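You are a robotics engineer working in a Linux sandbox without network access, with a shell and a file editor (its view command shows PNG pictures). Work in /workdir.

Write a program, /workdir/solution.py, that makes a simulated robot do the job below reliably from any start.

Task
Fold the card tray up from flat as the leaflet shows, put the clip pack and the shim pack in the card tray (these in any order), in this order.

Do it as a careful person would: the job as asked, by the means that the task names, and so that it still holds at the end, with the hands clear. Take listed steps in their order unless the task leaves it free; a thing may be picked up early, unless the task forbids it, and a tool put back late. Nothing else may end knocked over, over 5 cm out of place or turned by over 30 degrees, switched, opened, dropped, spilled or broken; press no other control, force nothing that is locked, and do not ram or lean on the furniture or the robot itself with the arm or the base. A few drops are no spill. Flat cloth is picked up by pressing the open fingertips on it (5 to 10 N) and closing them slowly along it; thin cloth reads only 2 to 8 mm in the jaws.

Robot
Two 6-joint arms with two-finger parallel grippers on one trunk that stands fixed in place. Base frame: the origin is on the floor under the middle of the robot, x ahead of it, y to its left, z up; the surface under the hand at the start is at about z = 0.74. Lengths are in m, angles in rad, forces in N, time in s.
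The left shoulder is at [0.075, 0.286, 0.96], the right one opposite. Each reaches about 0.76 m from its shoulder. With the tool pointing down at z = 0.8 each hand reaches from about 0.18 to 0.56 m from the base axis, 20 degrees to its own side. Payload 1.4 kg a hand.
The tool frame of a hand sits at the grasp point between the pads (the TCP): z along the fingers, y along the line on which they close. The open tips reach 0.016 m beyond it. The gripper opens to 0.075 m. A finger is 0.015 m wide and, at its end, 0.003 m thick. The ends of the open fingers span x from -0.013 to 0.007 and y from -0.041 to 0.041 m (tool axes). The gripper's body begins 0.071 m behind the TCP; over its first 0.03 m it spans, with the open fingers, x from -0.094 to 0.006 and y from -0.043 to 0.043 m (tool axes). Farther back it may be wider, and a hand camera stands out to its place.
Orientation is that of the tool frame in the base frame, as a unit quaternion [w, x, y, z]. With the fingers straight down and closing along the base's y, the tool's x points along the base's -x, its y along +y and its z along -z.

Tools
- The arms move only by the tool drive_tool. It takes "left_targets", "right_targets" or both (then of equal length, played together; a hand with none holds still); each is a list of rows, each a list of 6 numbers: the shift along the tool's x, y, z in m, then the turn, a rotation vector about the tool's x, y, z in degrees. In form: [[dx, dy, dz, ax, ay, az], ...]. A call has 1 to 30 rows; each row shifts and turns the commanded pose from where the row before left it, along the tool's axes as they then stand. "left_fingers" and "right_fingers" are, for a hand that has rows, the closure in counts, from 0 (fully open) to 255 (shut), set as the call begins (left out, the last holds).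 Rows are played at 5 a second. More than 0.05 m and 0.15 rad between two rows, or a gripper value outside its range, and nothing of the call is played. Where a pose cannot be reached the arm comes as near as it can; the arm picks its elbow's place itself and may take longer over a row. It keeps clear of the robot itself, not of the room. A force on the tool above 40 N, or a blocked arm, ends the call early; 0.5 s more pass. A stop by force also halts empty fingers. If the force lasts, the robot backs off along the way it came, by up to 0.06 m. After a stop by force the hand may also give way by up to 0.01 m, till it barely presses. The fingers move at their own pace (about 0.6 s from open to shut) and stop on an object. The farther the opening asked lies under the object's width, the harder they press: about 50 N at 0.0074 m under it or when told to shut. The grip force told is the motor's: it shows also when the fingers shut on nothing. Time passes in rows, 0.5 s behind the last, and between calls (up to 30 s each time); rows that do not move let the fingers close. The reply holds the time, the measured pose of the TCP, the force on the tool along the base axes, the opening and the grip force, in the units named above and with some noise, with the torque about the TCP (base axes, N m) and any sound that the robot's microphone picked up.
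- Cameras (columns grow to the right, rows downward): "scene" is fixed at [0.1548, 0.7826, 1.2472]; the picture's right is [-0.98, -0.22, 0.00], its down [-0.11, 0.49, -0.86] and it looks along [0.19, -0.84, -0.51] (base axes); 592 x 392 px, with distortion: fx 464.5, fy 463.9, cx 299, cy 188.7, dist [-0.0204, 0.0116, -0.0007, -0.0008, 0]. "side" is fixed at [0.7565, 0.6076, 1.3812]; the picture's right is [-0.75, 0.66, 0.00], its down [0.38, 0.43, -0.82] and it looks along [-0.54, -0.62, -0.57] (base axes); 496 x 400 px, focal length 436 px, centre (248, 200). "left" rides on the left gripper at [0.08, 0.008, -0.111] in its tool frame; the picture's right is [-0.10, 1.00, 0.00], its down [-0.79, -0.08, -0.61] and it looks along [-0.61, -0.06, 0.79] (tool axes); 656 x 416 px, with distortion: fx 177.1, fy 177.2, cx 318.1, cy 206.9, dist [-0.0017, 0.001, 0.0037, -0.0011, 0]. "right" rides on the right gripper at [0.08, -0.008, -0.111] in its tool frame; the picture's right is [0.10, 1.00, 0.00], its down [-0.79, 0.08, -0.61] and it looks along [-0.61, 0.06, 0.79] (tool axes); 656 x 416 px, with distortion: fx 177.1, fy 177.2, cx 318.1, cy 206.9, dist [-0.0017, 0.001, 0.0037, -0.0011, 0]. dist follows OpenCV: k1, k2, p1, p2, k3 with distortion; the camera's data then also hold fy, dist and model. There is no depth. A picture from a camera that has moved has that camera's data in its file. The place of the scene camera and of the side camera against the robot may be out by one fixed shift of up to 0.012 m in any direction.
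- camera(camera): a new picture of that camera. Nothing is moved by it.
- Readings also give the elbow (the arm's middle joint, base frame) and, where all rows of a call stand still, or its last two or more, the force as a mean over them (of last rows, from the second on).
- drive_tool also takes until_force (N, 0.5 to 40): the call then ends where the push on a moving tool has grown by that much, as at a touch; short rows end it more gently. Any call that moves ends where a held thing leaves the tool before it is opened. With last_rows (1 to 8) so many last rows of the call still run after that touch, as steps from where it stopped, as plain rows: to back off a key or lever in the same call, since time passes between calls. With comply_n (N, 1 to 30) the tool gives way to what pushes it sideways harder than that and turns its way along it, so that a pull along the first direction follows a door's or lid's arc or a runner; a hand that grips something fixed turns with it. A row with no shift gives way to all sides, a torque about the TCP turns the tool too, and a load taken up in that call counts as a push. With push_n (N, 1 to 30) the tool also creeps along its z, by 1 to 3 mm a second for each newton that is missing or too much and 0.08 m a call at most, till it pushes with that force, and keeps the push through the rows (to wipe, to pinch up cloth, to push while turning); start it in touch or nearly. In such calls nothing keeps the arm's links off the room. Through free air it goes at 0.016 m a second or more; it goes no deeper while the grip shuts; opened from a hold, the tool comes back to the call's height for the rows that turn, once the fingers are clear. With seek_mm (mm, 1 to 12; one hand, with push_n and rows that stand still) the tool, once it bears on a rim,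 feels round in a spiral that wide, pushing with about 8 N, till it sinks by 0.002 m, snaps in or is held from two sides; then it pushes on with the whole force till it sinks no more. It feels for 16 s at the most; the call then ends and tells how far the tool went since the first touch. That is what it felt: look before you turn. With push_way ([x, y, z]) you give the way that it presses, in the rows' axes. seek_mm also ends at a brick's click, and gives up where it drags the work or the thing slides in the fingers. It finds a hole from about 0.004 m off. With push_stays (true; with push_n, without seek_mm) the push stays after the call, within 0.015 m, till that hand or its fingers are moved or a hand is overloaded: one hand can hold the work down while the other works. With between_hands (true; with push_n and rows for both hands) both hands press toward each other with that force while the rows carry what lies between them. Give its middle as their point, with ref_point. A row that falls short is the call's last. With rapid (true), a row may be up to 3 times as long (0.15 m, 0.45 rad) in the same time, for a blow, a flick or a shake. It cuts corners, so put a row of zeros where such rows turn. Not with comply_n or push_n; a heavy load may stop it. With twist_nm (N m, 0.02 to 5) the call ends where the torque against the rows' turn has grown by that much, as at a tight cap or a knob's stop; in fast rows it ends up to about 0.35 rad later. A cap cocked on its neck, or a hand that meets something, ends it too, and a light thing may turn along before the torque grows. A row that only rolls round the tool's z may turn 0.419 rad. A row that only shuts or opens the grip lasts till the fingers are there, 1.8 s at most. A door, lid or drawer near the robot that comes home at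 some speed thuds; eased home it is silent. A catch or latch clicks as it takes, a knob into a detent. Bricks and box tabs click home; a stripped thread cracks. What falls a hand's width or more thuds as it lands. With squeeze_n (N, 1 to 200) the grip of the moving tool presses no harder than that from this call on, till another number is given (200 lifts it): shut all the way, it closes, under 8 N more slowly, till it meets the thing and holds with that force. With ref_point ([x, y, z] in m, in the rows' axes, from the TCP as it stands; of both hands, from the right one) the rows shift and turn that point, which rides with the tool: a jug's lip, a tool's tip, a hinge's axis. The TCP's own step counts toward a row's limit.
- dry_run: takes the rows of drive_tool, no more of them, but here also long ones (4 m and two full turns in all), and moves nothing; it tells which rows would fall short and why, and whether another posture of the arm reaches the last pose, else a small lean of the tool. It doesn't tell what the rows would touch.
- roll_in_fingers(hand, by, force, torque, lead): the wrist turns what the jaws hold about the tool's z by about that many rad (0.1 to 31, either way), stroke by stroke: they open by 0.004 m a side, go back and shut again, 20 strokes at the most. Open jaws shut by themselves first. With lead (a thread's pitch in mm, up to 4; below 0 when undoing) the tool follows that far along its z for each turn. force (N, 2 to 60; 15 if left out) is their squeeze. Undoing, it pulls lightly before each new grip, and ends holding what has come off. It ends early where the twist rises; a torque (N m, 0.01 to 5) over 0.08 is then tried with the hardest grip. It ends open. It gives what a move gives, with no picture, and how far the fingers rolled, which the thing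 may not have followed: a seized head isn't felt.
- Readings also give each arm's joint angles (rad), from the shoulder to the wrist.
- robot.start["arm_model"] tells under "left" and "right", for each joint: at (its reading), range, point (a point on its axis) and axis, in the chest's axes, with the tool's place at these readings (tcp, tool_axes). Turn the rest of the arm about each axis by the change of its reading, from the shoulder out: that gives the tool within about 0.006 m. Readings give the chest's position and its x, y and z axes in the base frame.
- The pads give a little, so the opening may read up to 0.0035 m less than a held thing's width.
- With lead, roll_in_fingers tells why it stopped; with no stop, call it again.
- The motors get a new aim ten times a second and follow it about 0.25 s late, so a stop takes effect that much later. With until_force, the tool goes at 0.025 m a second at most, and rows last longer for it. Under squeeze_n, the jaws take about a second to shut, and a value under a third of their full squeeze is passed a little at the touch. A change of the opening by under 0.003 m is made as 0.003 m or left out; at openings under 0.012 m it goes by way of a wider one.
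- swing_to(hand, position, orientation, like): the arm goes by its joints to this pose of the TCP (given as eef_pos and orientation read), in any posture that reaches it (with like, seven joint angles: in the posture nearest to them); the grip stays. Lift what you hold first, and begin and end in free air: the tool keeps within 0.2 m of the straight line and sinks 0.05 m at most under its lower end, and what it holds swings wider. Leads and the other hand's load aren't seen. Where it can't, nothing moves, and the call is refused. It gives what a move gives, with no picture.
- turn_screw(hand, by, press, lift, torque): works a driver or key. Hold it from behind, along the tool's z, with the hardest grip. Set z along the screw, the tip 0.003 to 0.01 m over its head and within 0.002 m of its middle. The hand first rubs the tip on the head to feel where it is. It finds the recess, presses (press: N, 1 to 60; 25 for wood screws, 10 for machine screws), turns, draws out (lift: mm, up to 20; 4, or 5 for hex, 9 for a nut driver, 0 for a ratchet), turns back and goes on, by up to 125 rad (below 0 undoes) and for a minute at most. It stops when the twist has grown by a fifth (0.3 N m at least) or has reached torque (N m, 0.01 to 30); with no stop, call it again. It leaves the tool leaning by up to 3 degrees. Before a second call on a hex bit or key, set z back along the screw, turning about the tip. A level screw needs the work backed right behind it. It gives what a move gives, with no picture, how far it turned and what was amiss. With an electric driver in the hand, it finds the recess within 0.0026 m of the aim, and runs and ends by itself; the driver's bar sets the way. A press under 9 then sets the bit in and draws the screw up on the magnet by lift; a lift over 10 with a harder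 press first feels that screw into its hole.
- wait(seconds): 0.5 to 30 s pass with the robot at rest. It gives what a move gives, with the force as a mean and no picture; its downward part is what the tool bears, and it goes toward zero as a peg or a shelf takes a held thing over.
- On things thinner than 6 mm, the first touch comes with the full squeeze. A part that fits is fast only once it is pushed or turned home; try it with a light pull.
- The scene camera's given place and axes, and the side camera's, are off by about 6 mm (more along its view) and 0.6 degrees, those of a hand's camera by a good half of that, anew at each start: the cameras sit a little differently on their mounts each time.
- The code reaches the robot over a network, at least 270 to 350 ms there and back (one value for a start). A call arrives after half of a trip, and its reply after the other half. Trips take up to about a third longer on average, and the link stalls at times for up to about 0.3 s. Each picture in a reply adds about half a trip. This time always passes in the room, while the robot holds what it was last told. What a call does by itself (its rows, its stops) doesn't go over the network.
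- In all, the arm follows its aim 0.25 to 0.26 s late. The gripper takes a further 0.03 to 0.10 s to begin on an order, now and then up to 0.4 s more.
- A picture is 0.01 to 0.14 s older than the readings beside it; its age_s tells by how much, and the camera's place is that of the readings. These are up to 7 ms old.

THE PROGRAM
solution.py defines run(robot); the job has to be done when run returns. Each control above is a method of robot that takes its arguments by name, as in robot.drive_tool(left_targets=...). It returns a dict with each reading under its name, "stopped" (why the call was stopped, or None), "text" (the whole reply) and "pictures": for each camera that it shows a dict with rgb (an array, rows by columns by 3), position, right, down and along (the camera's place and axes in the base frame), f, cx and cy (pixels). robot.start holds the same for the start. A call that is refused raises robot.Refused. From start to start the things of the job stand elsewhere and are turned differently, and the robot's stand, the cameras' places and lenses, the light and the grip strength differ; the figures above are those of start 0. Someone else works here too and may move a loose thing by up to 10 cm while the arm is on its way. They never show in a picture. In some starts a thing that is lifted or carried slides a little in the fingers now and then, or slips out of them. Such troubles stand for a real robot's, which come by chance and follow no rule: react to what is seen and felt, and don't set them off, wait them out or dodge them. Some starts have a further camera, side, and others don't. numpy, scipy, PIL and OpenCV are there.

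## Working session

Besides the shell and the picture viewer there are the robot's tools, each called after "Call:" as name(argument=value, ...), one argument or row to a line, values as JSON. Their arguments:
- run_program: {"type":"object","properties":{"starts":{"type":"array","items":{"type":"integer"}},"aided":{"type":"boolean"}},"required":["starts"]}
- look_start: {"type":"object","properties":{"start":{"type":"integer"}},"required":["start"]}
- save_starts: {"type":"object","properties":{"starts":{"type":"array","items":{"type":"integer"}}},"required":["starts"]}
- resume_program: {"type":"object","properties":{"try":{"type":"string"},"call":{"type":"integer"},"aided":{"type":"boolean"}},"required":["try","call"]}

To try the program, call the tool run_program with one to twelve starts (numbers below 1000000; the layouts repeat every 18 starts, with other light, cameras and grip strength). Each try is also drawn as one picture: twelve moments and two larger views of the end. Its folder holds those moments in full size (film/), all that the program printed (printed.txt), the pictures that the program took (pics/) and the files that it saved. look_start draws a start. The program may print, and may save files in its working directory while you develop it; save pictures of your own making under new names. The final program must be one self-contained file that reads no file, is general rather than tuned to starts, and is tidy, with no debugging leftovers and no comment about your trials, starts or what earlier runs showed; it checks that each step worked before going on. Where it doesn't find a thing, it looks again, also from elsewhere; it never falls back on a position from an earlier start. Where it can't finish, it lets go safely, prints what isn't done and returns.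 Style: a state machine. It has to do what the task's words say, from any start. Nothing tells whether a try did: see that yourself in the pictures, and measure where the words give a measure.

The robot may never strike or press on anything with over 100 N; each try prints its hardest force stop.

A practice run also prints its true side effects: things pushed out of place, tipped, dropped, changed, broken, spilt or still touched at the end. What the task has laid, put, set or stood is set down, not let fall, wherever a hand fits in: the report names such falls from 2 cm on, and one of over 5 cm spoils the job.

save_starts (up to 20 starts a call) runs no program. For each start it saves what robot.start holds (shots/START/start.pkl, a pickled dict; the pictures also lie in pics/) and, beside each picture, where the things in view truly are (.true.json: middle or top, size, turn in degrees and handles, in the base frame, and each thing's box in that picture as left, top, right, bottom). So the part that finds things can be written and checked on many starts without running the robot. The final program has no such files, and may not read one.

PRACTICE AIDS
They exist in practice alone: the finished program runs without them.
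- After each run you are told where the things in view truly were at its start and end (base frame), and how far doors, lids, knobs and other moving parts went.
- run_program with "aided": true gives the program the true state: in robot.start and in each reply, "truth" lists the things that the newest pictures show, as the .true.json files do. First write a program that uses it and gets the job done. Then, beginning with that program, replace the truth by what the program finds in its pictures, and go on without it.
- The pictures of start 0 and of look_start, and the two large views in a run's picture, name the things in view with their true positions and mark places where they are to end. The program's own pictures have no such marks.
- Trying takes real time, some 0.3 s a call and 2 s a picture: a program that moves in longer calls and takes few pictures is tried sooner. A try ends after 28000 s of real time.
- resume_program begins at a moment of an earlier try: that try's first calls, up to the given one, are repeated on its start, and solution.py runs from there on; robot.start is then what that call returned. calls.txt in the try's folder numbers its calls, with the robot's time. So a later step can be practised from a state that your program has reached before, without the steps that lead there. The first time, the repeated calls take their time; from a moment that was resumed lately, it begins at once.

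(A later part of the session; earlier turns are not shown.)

```bash
cd /workdir; cat p/a_geom.py p/b_tray.py p/c_vis.py
```

```text
"""Fold the card tray up from its blank, then put the clip pack and the shim pack into it.

Poses are 4x4 matrices in metres. The tray's frame lies in the middle of the top face of its
base, with X across the tray (away from the robot), Y along it (to the left) and Z up.
Points of the tray are written in millimetres and angles in degrees.
"""
import collections
import contextlib
import itertools

import cv2
import numpy as np
from scipy.optimize import least_squares, minimize
from scipy.spatial.transform import Rotation

HANDS = ('left', 'right')
SIGN = {'left': 1, 'right': -1}
OTHER = {'left': 'right', 'right': 'left'}
HAND_AT = {1: 'left', -1: 'right'}
NEAR, FAR = -1, 1
TABLE = 0.74
CARD = 0.003
DOWN = np.diag([-1.0, 1.0, -1.0])
TIP = (0.0, 0.0, 0.016)
OPEN = 75.0


class Trouble(Exception):
    """A step went wrong in a way that calls for letting go and looking again."""


# ---------------------------------------------------------------- geometry

def pose(R=np.eye(3), p=(0, 0, 0)):
    T = np.eye(4)
    T[:3, :3], T[:3, 3] = R, p
    return T


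def rot(vector):
    return Rotation.from_rotvec(vector).as_matrix()


def rotvec(R):
    return Rotation.from_matrix(R).as_rotvec()


def Rx(degrees):
    return rot([np.radians(degrees), 0, 0])


def Ry(degrees):
    return rot([0, np.radians(degrees), 0])


def Rz(degrees):
    return rot([0, 0, np.radians(degrees)])


def sind(degrees):
    return np.sin(np.radians(degrees))


def cosd(degrees):
    return np.cos(np.radians(degrees))


def inv(T):
    return pose(T[:3, :3].T, -T[:3, :3].T @ T[:3, 3])


def apply(T, points):
    return np.asarray(points, float) @ T[:3, :3].T + T[:3, 3]


def from_axes(axes, position):
    u, _, v = np.linalg.svd(np.array(axes, float).T)
    return pose(u @ v, position)


def from_six(six):
    return pose(rot(six[3:6]), six[:3])


def to_six(T):
    return np.r_[T[:3, 3], rotvec(T[:3, :3])]


def flat_pose(x, y, yaw, z=TABLE + CARD):
    return pose(Rz(yaw), (x, y, z))


def yaw_of(T):
    return np.degrees(np.arctan2(T[1, 0], T[0, 0]))


def wrap(degrees, period=180):
    return (degrees + period / 2) % period - period / 2


def raised(T, height):
    return pose(p=(0, 0, height / 1000)) @ T


def interpolate(start, ways, step, turn):
    """Poses along straight lines through ways, at most step (m) and turn (rad) apart."""
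    out = []
    for end in ways:
        shift, spin = end[:3, 3] - start[:3, 3], rotvec(start[:3, :3].T @ end[:3, :3])
        n = int(np.ceil(max(np.linalg.norm(shift) / step, np.linalg.norm(spin) / turn, 1e-6)))
        out += [pose(start[:3, :3] @ rot(spin * k / n), start[:3, 3] + shift * k / n) for k in range(1, n + 1)]
        start = end
    return out


def tool(point, yaw=0, rx=0, ry=0, at=TIP):
    """The downward tool with its point `at` on `point` (mm), turned by yaw, then leant about X and Y."""
    R = Ry(ry) @ Rx(rx) @ Rz(yaw) @ DOWN
    return pose(R, np.array(point) / 1000 - R @ np.array(at))


class Kinematics:
    """The six moving joints of one arm, as robot.start describes them."""
    MOVING = [0, 1, 3, 4, 5, 6]
    ELBOW_STRETCHED = 0.45

    def __init__(self, model, chest):
        self.zero, self.limits, points, axes = (
            np.array(model[key], float)[self.MOVING] for key in ('at', 'range', 'point', 'axis'))
        self.limits[2, 0] = self.ELBOW_STRETCHED
        self.points = points + chest
        self.axes = axes / np.linalg.norm(axes, axis=1)[:, None]
        self.skews = [np.cross(np.eye(3), axis) for axis in self.axes]
        self.tool = from_axes(model['tool_axes'], np.array(model['tcp']) + chest)

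    def chain(self, q):
        """The tool's pose, and each joint's axis and a point on it."""
        T, link = np.eye(4), np.eye(4)
        axes, points = np.zeros((6, 3)), np.zeros((6, 3))
        for i, (turn, K) in enumerate(zip(q - self.zero, self.skews)):
            axes[i] = T[:3, :3] @ self.axes[i]
            points[i] = T[:3, :3] @ self.points[i] + T[:3, 3]
            link[:3, :3] = np.eye(3) + np.sin(turn) * K + (1 - np.cos(turn)) * K @ K
            link[:3, 3] = self.points[i] - link[:3, :3] @ self.points[i]
            T = T @ link
        return T @ self.tool, axes, points

    def forward(self, q):
        return self.chain(q)[0]

    def jacobian(self, q):
        T, axes, points = self.chain(q)
        return T, np.vstack([np.cross(axes, T[:3, 3] - points).T, axes.T])

    def inverse(self, goal, q, margin=-0.1, turn_weight=0.2):
        """Joint angles near q for the goal, and the shift and turn that remain."""
        weight = np.array([1, 1, 1] + [turn_weight] * 3)
        for _ in range(60):
            T, J = self.jacobian(q)
            error = np.r_[goal[:3, 3] - T[:3, 3], rotvec(goal[:3, :3] @ T[:3, :3].T)]
            J = J * weight[:, None]
            free = np.ones(6)
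            for _ in range(2):
                dq = np.linalg.solve((J * free).T @ (J * free) + 1e-5 * np.eye(6), free * (J.T @ (error * weight)))
                free *= ~((q <= self.limits[:, 0] + margin) & (dq < 0) | (q >= self.limits[:, 1] - margin) & (dq > 0))
            if np.abs(dq).max() < 5e-5:
                break
            q = np.clip(q + dq * min(1, 0.4 / np.abs(dq).max()),
                        self.limits[:, 0] + margin, self.limits[:, 1] - margin)
        return q, np.linalg.norm(error[:3]), np.linalg.norm(error[3:])


# ---------------------------------------------------------------- the tray's blank

WALL_CREASE, WALL_HEIGHT = 66.5, 61.5
EAR_CREASE = 105.0
OUTER_CREASE, TOP_CREASE, INNER_CREASE, FLAP_END = 108.2, 171.3, 178.0, 237.3
FLAP = ('outer', 'top', 'inner')
FOLDS = ([('wall', side) for side in (NEAR, FAR)]
         + [('ear', side, end) for side in (NEAR, FAR) for end in (1, -1)]
         + [(part, end) for end in (1, -1) for part in FLAP])
FLAT = dict.fromkeys(FOLDS, 0.0)
LOCKED = (90, 81, 98)
FLAP_SHAPES = ((0, 0, 0), (0, 0, 10), (22, 0, 9), (40, 10, 10), (55, 35, 25), (52, 34, 68), (75, 60, 85), LOCKED)


def hinge(R, x, y):
    """The turn R about the point (x, y) of the blank's middle plane."""
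    point = np.array([x / 1000, y / 1000, -CARD / 2])
    return pose(R, point - R @ point)


def panels(angles):
    """Corners (m) of every panel at these fold angles. A panel's crease joins its last and first corner."""
    def corners(T, outline):
        return apply(T, np.c_[np.array(outline) / 1000, np.full(len(outline), -CARD / 2)])

    def strip(T, end, near, far, near_half, far_half):
        return corners(T, [(-near_half, end * near), (-far_half, end * far), (far_half, end * far),
                           (near_half, end * near)])

    out = {'base': strip(np.eye(4), 1, -OUTER_CREASE, OUTER_CREASE, WALL_CREASE, WALL_CREASE)}
    for side in (NEAR, FAR):
        T = hinge(Ry(-side * angles['wall', side]), side * WALL_CREASE, 0)
        rim = WALL_CREASE + WALL_HEIGHT
        out['wall', side] = corners(T, [(side * x, y * EAR_CREASE) for x, y in
                                        ((WALL_CREASE, -1), (rim, -1), (rim, 1), (WALL_CREASE, 1))])
        for end in (1, -1):
            ear = [(126.3, EAR_CREASE), (123, 141.5), (110.6, 165.5), (71, 165.5), (70, EAR_CREASE)]
            out['ear', side, end] = corners(T @ hinge(Rx(end * angles['ear', side, end]), 0, end * EAR_CREASE),
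                                            [(side * x, end * y) for x, y in ear])
    for end in (1, -1):
        T = np.eye(4)
        for part, near, far, halves in (('outer', OUTER_CREASE, TOP_CREASE, (67.7, 67.7)),
                                        ('top', TOP_CREASE, INNER_CREASE, (64.2, 64.2)),
                                        ('inner', INNER_CREASE, FLAP_END, (64.2, 61))):
            T = T @ hinge(Rx(end * angles[part, end]), 0, end * near)
            out[part, end] = strip(T, end, near, far, *halves)
    return out


def slabs(angles):
    """The panels with the card's thickness."""
    out = []
    for corners in panels(angles).values():
        normal = np.cross(corners[1] - corners[0], corners[-1] - corners[0])
        normal *= CARD / 3 / np.linalg.norm(normal)
        out.append(np.vstack([corners + normal, corners - normal]))
    return out


def draw_blank():
    """The flat blank at 1 px/mm, rows along Y: 1 on bare card, 0 on the table, the slots and the printed frame."""
    half, fine = np.array([150, 260]), 8
    picture = np.zeros((2 * half[::-1] + 1) * fine, np.float32)

    def pixels(points):
        return [np.round((np.array(points) + half) * fine + (fine - 1) / 2).astype(np.int32)]

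    for corners in panels(FLAT).values():
        cv2.fillPoly(picture, pixels(corners[:, :2] * 1000), 1)
    frame = []
    for sx, sy in ((1, 1), (-1, 1), (-1, -1), (1, -1)):
        for y0, y1, x0, x1, value in ((98.7, 103.3, 21.3, 49, 0), (237, 240.5, 25, 45, 1)):
            cv2.fillPoly(picture, pixels(np.array([(x0, y0), (x0, y1), (x1, y1), (x1, y0)]) * (sx, sy)), value)
        frame += [(sx * (46.4 + 6 * cosd(a)), sy * (79.2 + 6 * sind(a))) for a in np.linspace(0, 90, 6)[::sx * sy]]
    cv2.polylines(picture, pixels(frame), True, 0, int(1.6 * fine))
    return cv2.resize(picture, None, fx=1 / fine, fy=1 / fine, interpolation=cv2.INTER_AREA)


# ---------------------------------------------------------------- pictures

CARD_WARMTH = 0.37


def blur(image, sigma):
    return cv2.GaussianBlur(image, (0, 0), sigma)


def disc(size):
    return cv2.getStructuringElement(cv2.MORPH_ELLIPSE, (size, size))


def grid(half_x, half_y, step):
    """Points (m) of a level plane as a picture, rows along Y; the arguments are in mm."""
    x, y = np.meshgrid(np.arange(-half_x, half_x + step / 2, step), np.arange(-half_y, half_y + step / 2, step))
    return np.stack([x, y, 0 * x], -1) / 1000


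class View:
    """A picture, its lens, and its colours measured against the grey of the room."""

    def __init__(self, picture):
        self.lens = picture
        self.pose = from_axes([picture[key] for key in ('right', 'down', 'along')], picture['position'])
        red, green, blue = np.log(picture['rgb'].astype(np.float32) + 3).transpose(2, 0, 1)
        self.light = (red + green + blue) / 3
        warm, greenish = red - blue, green - (red + blue) / 2
        soft_warm, soft_light = blur(warm, 1.5), blur(self.light, 1.5)
        bright = (soft_light > np.percentile(soft_light, 90) - 0.9) & (picture['rgb'].max(2) < 250)
        grey = np.percentile(soft_warm[bright], 30)
        for _ in range(3):
            neutral = bright & (np.abs(soft_warm - grey) < 0.15)
            grey = np.median(soft_warm[neutral])
        glare = np.clip((blur(picture['rgb'].max(2).astype(np.float32), 1) - 243) / 10, 0, 1)
        self.warm = (warm - grey * (1 - glare)) * (1 + 0.4 * glare)
        self.greenish = greenish - np.median(greenish[neutral])
        self.card = np.where(blur(self.greenish, 1) < 0.2, self.warm / CARD_WARMTH, 0).astype(np.float32)
        self.white = np.exp(np.median(soft_light[neutral]))
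        dark = (soft_warm - grey < CARD_WARMTH / 2) & (np.exp(soft_light) < 0.6 * self.white)
        dark = cv2.morphologyEx(dark.astype(np.uint8), cv2.MORPH_OPEN, disc(7))
        self.clear = 1 - cv2.dilate(dark, disc(9)).astype(np.float32)

    def coloured(self):
        """A mask over everything green or yellow, with the labels on it."""
        mask = cv2.morphologyEx((blur(self.greenish, 1) > 0.18).astype(np.uint8), cv2.MORPH_OPEN, np.ones((2, 2)))
        for outline in cv2.findContours(mask, cv2.RETR_EXTERNAL, cv2.CHAIN_APPROX_SIMPLE)[0]:
            cv2.fillConvexPoly(mask, cv2.convexHull(outline), 1)
        return mask

    def project(self, points):
        """Pixels of points that are given in the camera's frame."""
        lens = self.lens
        depth = np.maximum(points[..., 2], 1e-3)
        x, y = points[..., 0] / depth, points[..., 1] / depth
        k1, k2, p1, p2, k3 = lens.get('dist', np.zeros(5))
        r = np.minimum(x * x + y * y, 6)
        scale = 1 + r * (k1 + r * (k2 + r * k3))
        xs, ys = np.clip(x, -3, 3), np.clip(y, -3, 3)
        return np.stack([lens['f'] * (x * scale + 2 * p1 * xs * ys + p2 * (r + 2 * xs * xs)) + lens['cx'],
                         lens.get('fy', lens['f']) * (y * scale + p1 * (r + 2 * ys * ys) + 2 * p2 * xs * ys)
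                         + lens['cy']], -1)

    def on_plane(self, pixel, height):
        """Roughly where a pixel's ray meets a level plane, or None if it does not."""
        lens = self.lens
        ray = self.pose[:3, :3] @ np.r_[(pixel - (lens['cx'], lens['cy'])) / lens['f'], 1]
        return self.pose[:3, 3] + ray * (height - self.pose[2, 3]) / ray[2] if ray[2] < -0.1 else None

    def sample(self, T, points, *maps):
        """The maps' values at a grid of points, which T takes into the camera's frame."""
        at = self.project(apply(T, points)).astype(np.float32)
        return [cv2.remap(m, at[..., 0], at[..., 1], cv2.INTER_LINEAR) for m in maps]


def match(evidence, template, yaws, step):
    """Slide and turn a template over the evidence; both are centred pictures with step mm a pixel.

    Gives the best score and the template's pose against the evidence's centre.
    """
    size = int(np.hypot(*template.shape)) | 1
    padded = cv2.copyMakeBorder(evidence, *[size // 2] * 4, cv2.BORDER_CONSTANT)
    centre = (np.array(template.shape[::-1]) - 1) / 2
    best = (-np.inf, None)
    for yaw in yaws:
        turn = cv2.getRotationMatrix2D(tuple(centre), -float(yaw), 1)
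        turn[:, 2] += size // 2 - centre
        _, score, _, at = cv2.minMaxLoc(
            cv2.matchTemplate(padded, cv2.warpAffine(template, turn, (size, size)), cv2.TM_CCORR))
        if score > best[0]:
            x, y = (at - (np.array(evidence.shape[::-1]) - 1) / 2) * step / 1000
            best = (score, flat_pose(x, y, yaw, 0))
    return best


def shrink(image, step):
    """Every step-th pixel of a centred picture, smoothed, with the centre kept."""
    rows, columns = (np.array(image.shape) // 2) % step
    return np.ascontiguousarray(blur(image, step / 2)[rows::step, columns::step])


def find_blank(sights, blank, span, yaws):
    """Search (view, frame) pairs for the blank's outline; gives the share matched and its pose in the frame."""
    step = 5
    points = grid(*span, step)
    votes, weight = 0, 0
    for view, T in sights:
        card, clear = view.sample(T, points, np.clip(blur(view.card, 1), 0, 1), view.clear)
        votes, weight = votes + clear * (2 * card - 1), weight + clear
    inside = shrink(cv2.copyMakeBorder(blank, *[20] * 4, cv2.BORDER_CONSTANT), step)
    template = 2 * inside - cv2.dilate(inside, disc(15))
    score, found = match(votes / np.maximum(weight, 1), template, yaws, step)
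    return score / np.abs(template).sum(), found


def align(view, T, template, sigmas, mask=1.0, prior=(0.02, 0.1)):
    """Refine the pose T (in the camera's frame) of a flat template, 1 px/mm, from coarse to fine.

    Gives the pose, the correlation reached and the information matrix of the pose.
    """
    points = grid(*np.array(template.shape[::-1]) // 2, 1)
    card = np.clip(view.card, -0.3, 1.3)
    for sigma in sigmas:
        seen, clear = view.sample(T, points, card, view.clear)
        clear = ((clear > 0.99) * mask).astype(np.float32)
        cover = blur(clear, sigma)
        seen, wanted = (blur(image * clear, sigma) / (cover + 1e-4) for image in (seen, template))
        used = np.zeros(clear.shape, bool)
        stride = max(1, int(sigma / 1.5))
        used[::stride, ::stride] = True
        used &= (cover > 0.8) & (clear > 0)
        if used.sum() < 100:
            return T, 0.0, None
        gy, gx = (g[used] for g in np.gradient((seen + wanted) / 2, 0.001))
        x, y, _ = points[used].T
        eye = inv(T)[:3, 3]
        gz = (gx * (x - eye[0]) + gy * (y - eye[1])) / eye[2]
        J = np.stack([gx, gy, gz, gz * y, -gz * x, gy * x - gx * y, -wanted[used], -np.ones(len(x)), -x, -y], 1)
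        error = (wanted - seen)[used]
        trust = 10 / (1 + ((points[used] - eye) ** 2).sum(1) / 0.15 ** 2)
        weight = trust
        for _ in range(3):
            information = (J.T * weight) @ J + np.diag([prior[0] ** -2] * 3 + [prior[1] ** -2] * 3 + [10, 10, 1, 1])
            change = np.linalg.solve(information, (J.T * weight) @ error)
            weight = trust / (1 + ((error - J @ change) / 0.15) ** 2)
        T = T @ from_six(change)
    (a, both), (_, b) = np.cov(seen[used], wanted[used])
    return T, both / np.sqrt(a * b + 1e-12), information[:6, :6]


def find_fingertip(view, guess, along):
    """The pixel of a dark finger's end near guess, or None; along is the finger's way in the picture."""
    fine = 4
    across = np.array([-along[1], along[0]])
    a, b = np.meshgrid(np.arange(-20 * fine, 20 * fine + 1) / fine, np.arange(-18 * fine, 26 * fine + 1) / fine)
    at = (guess + a[..., None] * across - b[..., None] * along).astype(np.float32)
    patch = cv2.remap(np.exp(view.light), at[..., 0], at[..., 1], cv2.INTER_CUBIC)
    finger, ground = np.percentile(patch[-6 * fine:], 8), np.median(patch[:20 * fine])
    count, labels = cv2.connectedComponents((patch < (finger + ground) / 2).astype(np.uint8))
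    roots = np.bincount(labels[-1], minlength=count) * (np.arange(count) > 0)
    if ground < 1.5 * finger or not roots.any():
        return None
    shape = labels == roots.argmax()
    top = np.argmax(shape.sum(1) >= 1.5 * fine)
    end = shape[top + 2 * fine:top + 5 * fine]
    if top < 2 or not end.size or not 3 * fine < end.sum(1).mean() < 10 * fine:
        return None
    return guess + a[0][np.nonzero(end)[1]].mean() * across - b[top, 0] * along
```

```bash
cd /workdir; cat p/d_rig.py p/e_eyes.py
```

```text
# ---------------------------------------------------------------- the robot

STIFFNESS = np.array([80, 80, 80, 10, 10, 10.0])
FRICTION_LAG = np.array([0.005, 0.023, 0.015, 0.015, 0.013, 0.012])
LINK_WEIGHTS = np.array([1.5, 1.2, 1.3])[:, None] * [0, 0, -9.8]
# Spread of an arm's errors: joint zeros, flange (shift, turn), shoulder (shift, turn), sag, play.
ARM_SPREAD = np.r_[0.02, 0.025, 0.025, 0.03, 0.03, 0.04, [0.004] * 3, [0.02] * 3, [0.005] * 3, [0.012] * 3,
                   0.004, 0.006, 0.012, 0.004, 0.002, 0.002, 0.003, 0.003, 0.003]
ARM_DRIFT = np.r_[[0.001] * 3, [0.002] * 3, np.zeros(21)]
FINGER_ENDS = np.array([[0.006, 0.0392, 0.0155], [0.006, -0.0392, 0.0155]])

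HAND_CORNERS = np.array([(x, side * y, z) for side in (1, -1) for x, y, z in (
    (0, 0.04, 0.016), (-0.098, 0.045, -0.06), (0.007, 0.045, -0.06), (0.1, 0.022, -0.098), (0.105, 0.022, -0.15),
    (-0.06, 0.04, -0.17))])
TRUNK = np.array([[-0.1, -0.455, 0.7], [0.174, 0.455, 0.875]])


def hand_points(gap=OPEN):
    """Points along the edges of a hand whose jaws stand gap mm apart, in the tool's frame."""
    edges = [((-98, 45, -72), (7, 45, -72)), ((7, 22, -98), (105, 22, -98)), ((-60, 40, -170), (30, 40, -170))]
    for bulge in (0, 1):
        tip, waist, root = (gap / 2 + bulge * thickness for thickness in (3, 11, 20))
        edges += [((6, tip, 16), (7, root, -58)), ((0, tip, 16), (-40, waist, -19)),
                  ((-40, waist, -19), (-98, root, -50))]
    points = np.vstack([np.linspace(a, b, 11) for a, b in edges]) / 1000
    return np.vstack([points, points * (1, -1, 1)])


def inside(points, low, high):
    return ((points > low) & (points < high)).all(-1)


def apart(a, b):
    """Room between two hands at the poses a and b, along the line between them."""
    way = a[:3, 3] - b[:3, 3]
    way /= np.linalg.norm(way)
    return (apply(a, HAND_CORNERS) @ way).min() - (apply(b, HAND_CORNERS) @ way).max()


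class Arm:
    """One soft arm: what it reads, what it was told, and how its true pose differs from both."""

    def __init__(self, hand, start):
        self.hand = hand
        self.kin = Kinematics(start['arm_model'][hand], np.array(start['chest position']))
        self.errors = np.zeros(len(ARM_SPREAD))
        self.lag = np.array([0.85 * FRICTION_LAG, -0.85 * FRICTION_LAG])
        self.sightings = ([], [])
        self.fingers = np.eye(4)
        self.read(start)
        self.mount = inv(View(start['pictures'][hand]).pose) @ self.reading
        self.command = self.reading
        self.relax()

    def read(self, reply):
        self.reading = pose(Rotation.from_quat(np.roll(reply[self.hand + '_orientation'], -1)).as_matrix(),
                            reply[self.hand + '_eef_pos'])
        self.q = self.kin.inverse(self.reading, np.array(reply[self.hand + '_joint angles'])[self.kin.MOVING])[0]
        self.gap = 1000 * reply[self.hand + '_grip_width']

    def relax(self):
        """Take the present pose as the goal, with no push."""
        self.goal, self.aim = self.now(), self.q
        self.way, self.push = np.zeros(6), np.zeros(6)

    def flange(self, q, errors, strain=0):
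        """The tool's pose as its camera's mount has it, for joint readings q and these errors."""
        _, axes, points = self.kin.chain(q)
        masses = np.array([(points[1] + points[2]) / 2, (points[2] + points[3]) / 2, points[5]])
        dq = errors[:6] + errors[21:] * strain
        for j in (1, 2, 3):
            dq[j] += errors[17 + j] * axes[j] @ np.cross(masses[j - 1:] - points[j], LINK_WEIGHTS[j - 1:]).sum(0)
        middle = pose(p=(0.35, 0, 0.8))
        return middle @ from_six(errors[12:18]) @ inv(middle) @ self.kin.forward(q + dq) @ from_six(errors[6:12])

    def strain(self):
        return np.tanh((self.kin.inverse(self.command, self.q)[0] - self.q) / 0.005)

    def now(self):
        return self.flange(self.q, self.errors, self.strain()) @ self.fingers

    def solve(self, T, q, margin=0.05):
        """Joint readings that truly put the fingertip at T, and the turn (rad) it had to give up for that."""
        tip = pose(p=TIP)
        for _ in range(2):
            goal = self.kin.forward(q) @ inv(self.flange(q, self.errors) @ self.fingers) @ T
            q, shift, turn = self.kin.inverse(goal, q, margin)
            if shift > 0.001:
                for _ in range(2):
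                    offset = self.kin.forward(q)[:3, :3] @ tip[:3, 3]
                    q, shift, turn = self.kin.inverse(pose(goal[:3, :3], apply(goal, TIP) - offset), q, margin, 0.02)
        return q, (turn if shift < 0.003 else np.inf)

    def plan(self, path, push=None):
        """Commanded poses for a true path; they lead by the joints' lag and by what it takes to push."""
        before, out = self.push, []
        push = before if push is None else push
        aim, way = self.aim, self.way
        ramp = max(min(len(path), 4), int(np.ceil(np.linalg.norm((push - before)[:3]) / 4.5)))
        for i, T in enumerate(path + path[-1:] * (ramp - len(path))):
            q, turn = self.solve(T, aim)
            if turn > 0.17:
                raise Trouble('the %s hand cannot reach' % self.hand)
            aim, way = q, np.clip(way + (q - aim) / 0.003, -1, 1)
            wrench = before + (push - before) * min(1, (i + 1) / ramp)
            lead = np.abs(way) * np.where(way > 0, *self.lag) + self.kin.jacobian(q)[1].T @ wrench / STIFFNESS
            out.append(self.kin.forward(np.clip(q + lead, *self.kin.limits.T)))
        self.goal, self.aim, self.way, self.push = path[-1], aim, way, push
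        return out

    def fits(self, *poses):
        """Whether the hand reaches all these poses with ease and stays clear of the trunk."""
        if any(inside(apply(T, hand_points(50)), *TRUNK).any() for T in poses):
            return False
        q = self.aim
        for T in poses:
            q, turn = self.solve(T, q, 0.11)
            if turn > 0.01:
                return False
        return True

    def learn_lag(self):
        """After a move through free air, what is left of the way is the joints' lag."""
        rest = np.clip(self.aim - self.q, -0.04, 0.04)
        self.lag += 0.6 * rest * np.array([self.way > 0.9, self.way < -0.9])
        self.lag = np.clip(self.lag, [[-0.005], [-0.04]], [[0.04], [0.005]])

    def astray(self):
        """Whether the joints are farther from their aim than their lag explains."""
        return np.abs(self.aim - self.q).max() > 0.07

    def sight_fingers(self, view):
        """Find the open fingers' ends in a picture, and from them the fingers' place against the camera."""
        if self.gap < OPEN - 1:
            return
        for end, found in zip(FINGER_ENDS, self.sightings):
            guess, behind = view.project(apply(self.mount, [end, end - (0.003, 0, 0.01)]))
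            pixel = find_fingertip(view, guess, (guess - behind) / np.linalg.norm(guess - behind))
            if pixel is not None:
                found.append(pixel)
        if all(self.sightings):
            pixels = [np.median(found, 0) for found in self.sightings]

            def misfit(six):
                seen = view.project(apply(self.mount @ from_six(six), FINGER_ENDS))
                return np.r_[(seen - pixels).ravel() / 0.3, six[:3] / 0.003, six[3:] / 0.006]
            self.fingers = from_six(least_squares(misfit, np.zeros(6), x_scale=0.003).x)


class Rig:
    """Both arms and the tray's pose, estimated together from the hand cameras' pictures."""

    def __init__(self, robot):
        self.robot = robot
        self.arms = {hand: Arm(hand, robot.start) for hand in HANDS}
        self.tray = np.eye(4)
        self.spread = np.diag(np.r_[0.05, 0.05, 0.2, ARM_SPREAD, ARM_SPREAD] ** 2)
        self.clicks = 0

    def listen(self, reply):
        self.clicks += sum(line.count('click') for line in reply.get('text', '').splitlines() if 'heard' in line)
        return reply

    def take(self, reply):
        for arm in self.arms.values():
            arm.read(reply)
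        return self.listen(reply)

    def swing(self, hand, T):
        """Go to a pose by the joints, after which the arm's commanded pose is known again."""
        arm = self.arms[hand]
        quaternion = np.roll(Rotation.from_matrix(T[:3, :3]).as_quat(), 1)
        like = np.insert(arm.kin.inverse(T, arm.kin.zero)[0], 2, 0)
        try:
            reply = self.take(self.robot.swing_to(hand=hand, position=T[:3, 3].tolist(),
                                                  orientation=quaternion.tolist(), like=like.tolist()))
        except self.robot.Refused as refusal:
            raise Trouble(str(refusal))
        arm.command = arm.reading if reply['stopped'] else T
        arm.relax()

    def wait(self, seconds):
        self.take(self.robot.wait(seconds=seconds))

    def view(self, camera):
        """A new picture; a hand camera's pose is corrected for the arm's errors."""
        view = View(self.listen(self.robot.camera(camera=camera))['pictures'][camera])
        if camera in HANDS:
            arm = self.arms[camera]
            arm.q = arm.kin.inverse(view.pose @ arm.mount, arm.q)[0]
            view.pose = self.camera_pose(camera)
        return view

    def camera_pose(self, hand):
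        arm = self.arms[hand]
        return arm.flange(arm.q, arm.errors, arm.strain()) @ inv(arm.mount)

    def here(self, hand):
        """The tool's true pose in the tray's frame."""
        return inv(self.tray) @ self.arms[hand].now()

    def aimed(self, hand):
        """The tool's goal in the tray's frame."""
        return inv(self.tray) @ self.arms[hand].goal

    def loosen(self, by=0.03):
        """The tray may have moved by about this much."""
        self.spread[:3, :3] += np.diag([by, by, 6 * by]) ** 2

    def fuse(self, hand, seen, information):
        """Kalman update with the tray's pose as seen by this hand's camera; False if it cannot be right."""
        arm, n = self.arms[hand], len(ARM_SPREAD)
        first = 3 + n * HANDS.index(hand)
        columns = np.r_[0:3, first:first + n]
        strain = arm.strain()

        def moved(change):
            return pose(rot([0, 0, change[2]]) @ self.tray[:3, :3], self.tray[:3, 3] + [change[0], change[1], 0])

        def expect(change):
            return arm.mount @ inv(arm.flange(arm.q, arm.errors + change[3:], strain)) @ moved(change)

        self.spread[columns[3:], columns[3:]] += ARM_DRIFT ** 2
        noise = 6 * np.linalg.inv(information) + np.diag([0.0007] * 3 + [0.0035] * 3) ** 2
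        change, J = np.zeros(len(self.spread)), np.zeros((6, len(self.spread)))
        for _ in range(3):
            base = to_six(inv(seen) @ expect(change[columns]))
            J[:, columns] = np.array([to_six(inv(seen) @ expect(change[columns] + 1e-5 * unit)) - base
                                      for unit in np.eye(len(columns))]).T / 1e-5
            surprise = J @ change - base
            doubt = np.linalg.inv(J @ self.spread @ J.T + noise)
            gain = self.spread @ J.T @ doubt
            change = gain @ surprise
        self.surprise = surprise @ doubt @ surprise
        if self.surprise > 30:
            return False
        self.spread = self.spread - gain @ J @ self.spread
        self.tray = moved(change)
        for i, name in enumerate(HANDS):
            self.arms[name].errors = self.arms[name].errors + change[3 + n * i:3 + n * (i + 1)]
        return True

    def move(self, ways, step=25, turn=0.1, gap=None, push=None, at=TIP, still=0, free=False, frame=None, **options):
        """Move hands through poses of the frame (the tray's by default), step mm a row.

        gap is the jaws' opening in mm, push the force at the tool's point `at` once it is there.
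        With free, the move ends in free air and teaches the arm's lag.
        """
        frame = self.tray if frame is None else frame
        paths = {}
        for hand, way in ways.items():
            arm = self.arms[hand]
            way = [frame @ T for T in np.reshape(way, (-1, 4, 4))]
            wrench = None
            if push is not None:
                force = frame[:3, :3] @ np.array(push[hand] if isinstance(push, dict) else push, float)
                wrench = np.r_[force, np.cross(way[-1][:3, :3] @ np.array(at), force)]
            path = arm.plan(interpolate(arm.goal, way, step / 1000, turn), wrench)
            paths[hand] = path + path[-1:] * (still + 2 * free)
        if gap is not None:
            options.update({hand + '_fingers': int(np.clip(255 * (1 - gap / OPEN), 0, 255)) for hand in ways})
            options.setdefault('squeeze_n', 200)
        idle = {hand: arm.command for hand, arm in self.arms.items() if hand not in ways}
        if self.play(paths, options) and idle:
            self.play({hand: interpolate(self.arms[hand].command, [T], 0.012, 0.04) for hand, T in idle.items()}, {})
        for hand in ways if free else ():
            self.arms[hand].learn_lag()

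    def play(self, paths, options):
        """Play commanded poses, going on after a grip has lost its touch; True if that happened.

        Every stop sets the commanded poses of both arms to the measured ones.
        """
        interrupted = False
        for _ in range(12):
            rows = {}
            for hand in paths:
                paths[hand] = interpolate(self.arms[hand].command, paths[hand], 0.049, 0.145)
            count = min(30, max(map(len, paths.values())))
            for hand, path in paths.items():
                arm = self.arms[hand]
                poses = [arm.command] + (path + path[-1:] * count)[:count]
                steps = [to_six(inv(a) @ b) for a, b in zip(poses, poses[1:])]
                rows[hand + '_targets'] = [np.r_[s[:3], np.degrees(s[3:])].tolist() for s in steps]
            try:
                reply = self.take(self.robot.drive_tool(**rows, **options))
            except self.robot.Refused as refusal:
                raise Trouble(str(refusal))
            stopped, short = reply['stopped'], 'out of reach' in reply['text']
            for hand, arm in self.arms.items():
                if stopped or (short and hand in paths):
                    arm.command = arm.reading
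                elif hand in paths:
                    arm.command = paths[hand][min(count, len(paths[hand])) - 1]
            if short or (stopped and 'held thing' not in stopped):
                raise Trouble(stopped or 'out of reach')
            if stopped:
                interrupted, words = True, stopped.split()
                count = int(words[words.index('row') + 1]) - 1 if 'row' in words else count - 1
            if all(len(path) <= count for path in paths.values()):
                break
            paths = {hand: path[min(count, len(path) - 1):] for hand, path in paths.items()}
        return interrupted


# ---------------------------------------------------------------- keeping track of the tray

SIGHT = 0.55
BASE_GRID = grid(62, 104, 1)
BASE_PATCH = np.s_[260 - 104:260 + 105, 150 - 62:150 + 63]


def ink(card, size):
    """Thin marks on the card, and where there is card around them."""
    ground = cv2.morphologyEx(card, cv2.MORPH_CLOSE, disc(size))
    return ground - card, cv2.erode(cv2.morphologyEx(card, cv2.MORPH_CLOSE, disc(size + 2)), disc(3)) > 0.6


class Likeness:
    """How badly a model of the tray explains a picture, which should show its panels as evenly lit card."""

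    def __init__(self, view, step=2):
        self.view, self.step = view, step
        every = np.s_[::step, ::step]
        self.used = ((view.clear > 0) & (view.coloured() == 0))[every]
        self.doubt = (1 - 2 * np.clip(1.6 * blur(view.card, 0.35 * step) - 0.3, 0, 1))[every][self.used]
        self.light = blur(view.light, 0.35 * step)[every][self.used]

    def misfit(self, parts, T):
        """parts are the slabs of the tray, T is its pose in the camera's frame."""
        eye = inv(T)[:3, 3]
        parts = sorted(parts, key=lambda part: (part[:, 2].max() > 0.005, -np.linalg.norm(part.mean(0) - eye)))
        pixels = (self.view.project(apply(T, np.vstack(parts))) * 16 / self.step).astype(np.int32)
        labels = np.zeros(self.used.shape, np.uint8)
        for label, corners in enumerate(np.split(pixels, np.cumsum([len(part) for part in parts])[:-1]), 1):
            cv2.fillConvexPoly(labels, cv2.convexHull(corners), label, shift=4)
        labels = labels[self.used]
        covered = np.flatnonzero(labels)
        labels, light = labels[covered], self.light[covered]
        shade = np.bincount(labels, light) / np.maximum(np.bincount(labels), 1)
        self.agreement = -self.doubt[covered].sum() / max(len(covered), 50)
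        return self.doubt[covered].sum() + 0.7 * np.minimum(4 * (light - shade[labels]) ** 2, 1).sum()


class Eyes:
    """Keeps track of the tray: its pose, its folds and the print on its base."""

    def __init__(self, rig):
        self.rig = rig
        self.blank = draw_blank()
        self.print_sum, self.print_weight = 1e-3 * self.blank[BASE_PATCH], 1e-3
        self.angles = dict(FLAT)
        self.loaded = False

    def flat(self):
        return max(self.angles.values()) < 4

    def find(self, views):
        """Search the whole bench for the flat blank."""
        bench = flat_pose(0.42, 0, 0)
        share, found = find_blank([(view, inv(view.pose) @ bench) for view in views], self.blank,
                                  (420, 650), np.arange(-90, 90, 4))
        if share > 0.3:
            self.rig.tray = bench @ found
            self.rig.loosen()
        return share > 0.3

    def look(self, hand, view=None):
        """Measure the tray's pose in a picture of this hand's camera; False if it is not seen there."""
        view = view or self.rig.view(hand)
        self.rig.arms[hand].sight_fingers(view)
        expected = inv(view.pose) @ self.rig.tray
        for wide in (False, True):
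            T, information = (self.by_outline if self.flat() else self.by_print)(view, expected, wide)
            for _ in range(0 if T is None else 2):
                if self.rig.fuse(hand, T, information):
                    view.pose, view.tray = self.rig.camera_pose(hand), T
                    if self.flat():
                        self.learn_print(view)
                    return True
                self.rig.loosen(0.1)
        return False

    def by_outline(self, view, T, wide):
        if wide:
            T = T @ find_blank([(view, T)], self.blank, (300, 400), np.arange(-32, 33, 4))[1]
        T, self.quality, information = align(view, T, self.blank, [12, 12, 8, 8, 5, 5, 3, 2, 1.5, 1])
        return (T, information) if self.quality > 0.8 and np.linalg.norm(T[:3, 3]) < SIGHT else (None, None)

    def learn_print(self, view):
        seen, clear = view.sample(view.tray, BASE_GRID, np.clip(view.card, -0.3, 1.3), view.clear)
        eye = inv(view.tray)[:3, 3]
        sharpness = (0.15 * eye[2] / ((BASE_GRID - eye) ** 2).sum(-1)) ** 3
        weight = (sharpness * (clear > 0.99) * ink(seen, 11)[1]).astype(np.float32)
        if (weight > 0).mean() > 0.3:
            self.print_sum = self.print_sum + weight * seen / np.median(seen[weight > 0])
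            self.print_weight = self.print_weight + weight
            self.blank[BASE_PATCH] = self.print_sum / self.print_weight

    def by_shape(self, view, T):
        """Slide and turn the model of the folded tray to where it suits the picture; None if nowhere."""
        parts, coarse, fine = slabs(self.angles), Likeness(view, 4), Likeness(view)

        def misfit(p, likeness):
            return likeness.misfit(parts, T @ flat_pose(p[0] / 1000, p[1] / 1000, p[2], 0))

        tries = sorted(itertools.product(range(-120, 121, 30), range(-120, 121, 30), range(-45, 46, 15)),
                       key=lambda p: misfit(p, coarse))
        best = min((minimize(misfit, p, args=(fine,), method='Nelder-Mead',
                             options=dict(initial_simplex=p + np.eye(4, 3) * (12, 12, 6), xatol=0.5, fatol=3))
                    for p in tries[:3] + [(0, 0, 0)]), key=lambda found: found.fun)
        misfit(best.x, fine)
        self.quality = fine.agreement
        return T @ flat_pose(*best.x / (1000, 1000, 1), 0) if fine.agreement > 0.6 else None

    def by_print(self, view, T, wide):
        if wide:
            T = self.by_shape(view, T)
            if T is None:
                return None, None
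        rough, step = T, 2
        seen, clear = view.sample(T, grid(62 + 40, 104 + 40, step), np.clip(blur(view.card, 0.7), -0.3, 1.6), view.clear)
        marks, on_card = ink(seen, 7)
        marks = np.minimum(marks, 0.6) * on_card * (clear > 0.99)
        wanted = ink(shrink(self.blank[BASE_PATCH], step), 7)[0]
        T = T @ match(marks - blur(marks, 4), wanted - blur(wanted, 4), np.arange(-16, 17, 2), step)[1]
        seen, clear = view.sample(T, BASE_GRID, view.card, view.clear * (1 - view.coloured()))
        mask = self.open_floor(T) * ink(seen, 11)[1] * (clear > 0.99)
        T, self.quality, information = align(view, T, self.blank[BASE_PATCH], [2, 2, 1.5, 1, 1], mask, (0.01, 0.04))
        self.area = mask.mean()
        if self.quality > 0.7 and mask.mean() > 0.12:
            return T, information
        if wide and self.loaded:
            return rough, np.diag(np.array([0.006, 0.006, 0.05, 0.2, 0.2, 0.04]) ** -2)
        return None, None

    def open_floor(self, T):
        """The part of the base that no raised panel hides from the camera."""
        eye = inv(T)[:3, 3]
        mask = np.ones(BASE_GRID.shape[:2], np.uint8)
        for name, corners in panels(self.angles).items():
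            if name != 'base' and corners[:, 2].max() < eye[2] - 0.01:
                shadow = eye + (corners - eye) * eye[2] / (eye[2] - corners[:, 2:])
                cv2.fillPoly(mask, [np.round((shadow - BASE_GRID[0, 0])[:, :2] * 1000).astype(np.int32)], 0)
        return cv2.erode(mask, disc(7))

    def measure(self, views):
        """Fit the folds' angles to pictures in which the tray's pose is known."""
        likenesses, belief = [Likeness(view) for view in views], dict(self.angles)

        def misfit(angles):
            parts = slabs(angles)
            return (sum(likeness.misfit(parts, likeness.view.tray) for likeness in likenesses)
                    + 0.05 * sum(abs(angles[key] - belief[key]) for key in FOLDS))

        def choose(keys, options):
            trials = [{**self.angles, **dict(zip(keys, option))} for option in options]
            self.angles.update(min([self.angles] + trials, key=misfit))

        for side in (NEAR, FAR):
            choose([('wall', side), ('ear', side, 1), ('ear', side, -1)],
                   [(wall, 0, 0) for wall in range(0, 97, 6)]
                   + list(itertools.product(range(66, 97, 8), (0, 40, 78), (0, 40, 78))))
        for end in (1, -1):
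            choose([(part, end) for part in FLAP], FLAP_SHAPES)
        for step in (8, 4, 2, 1):
            for key in FOLDS:
                choose([key], [(max(0, self.angles[key] + change),) for change in (-step, step)])
```

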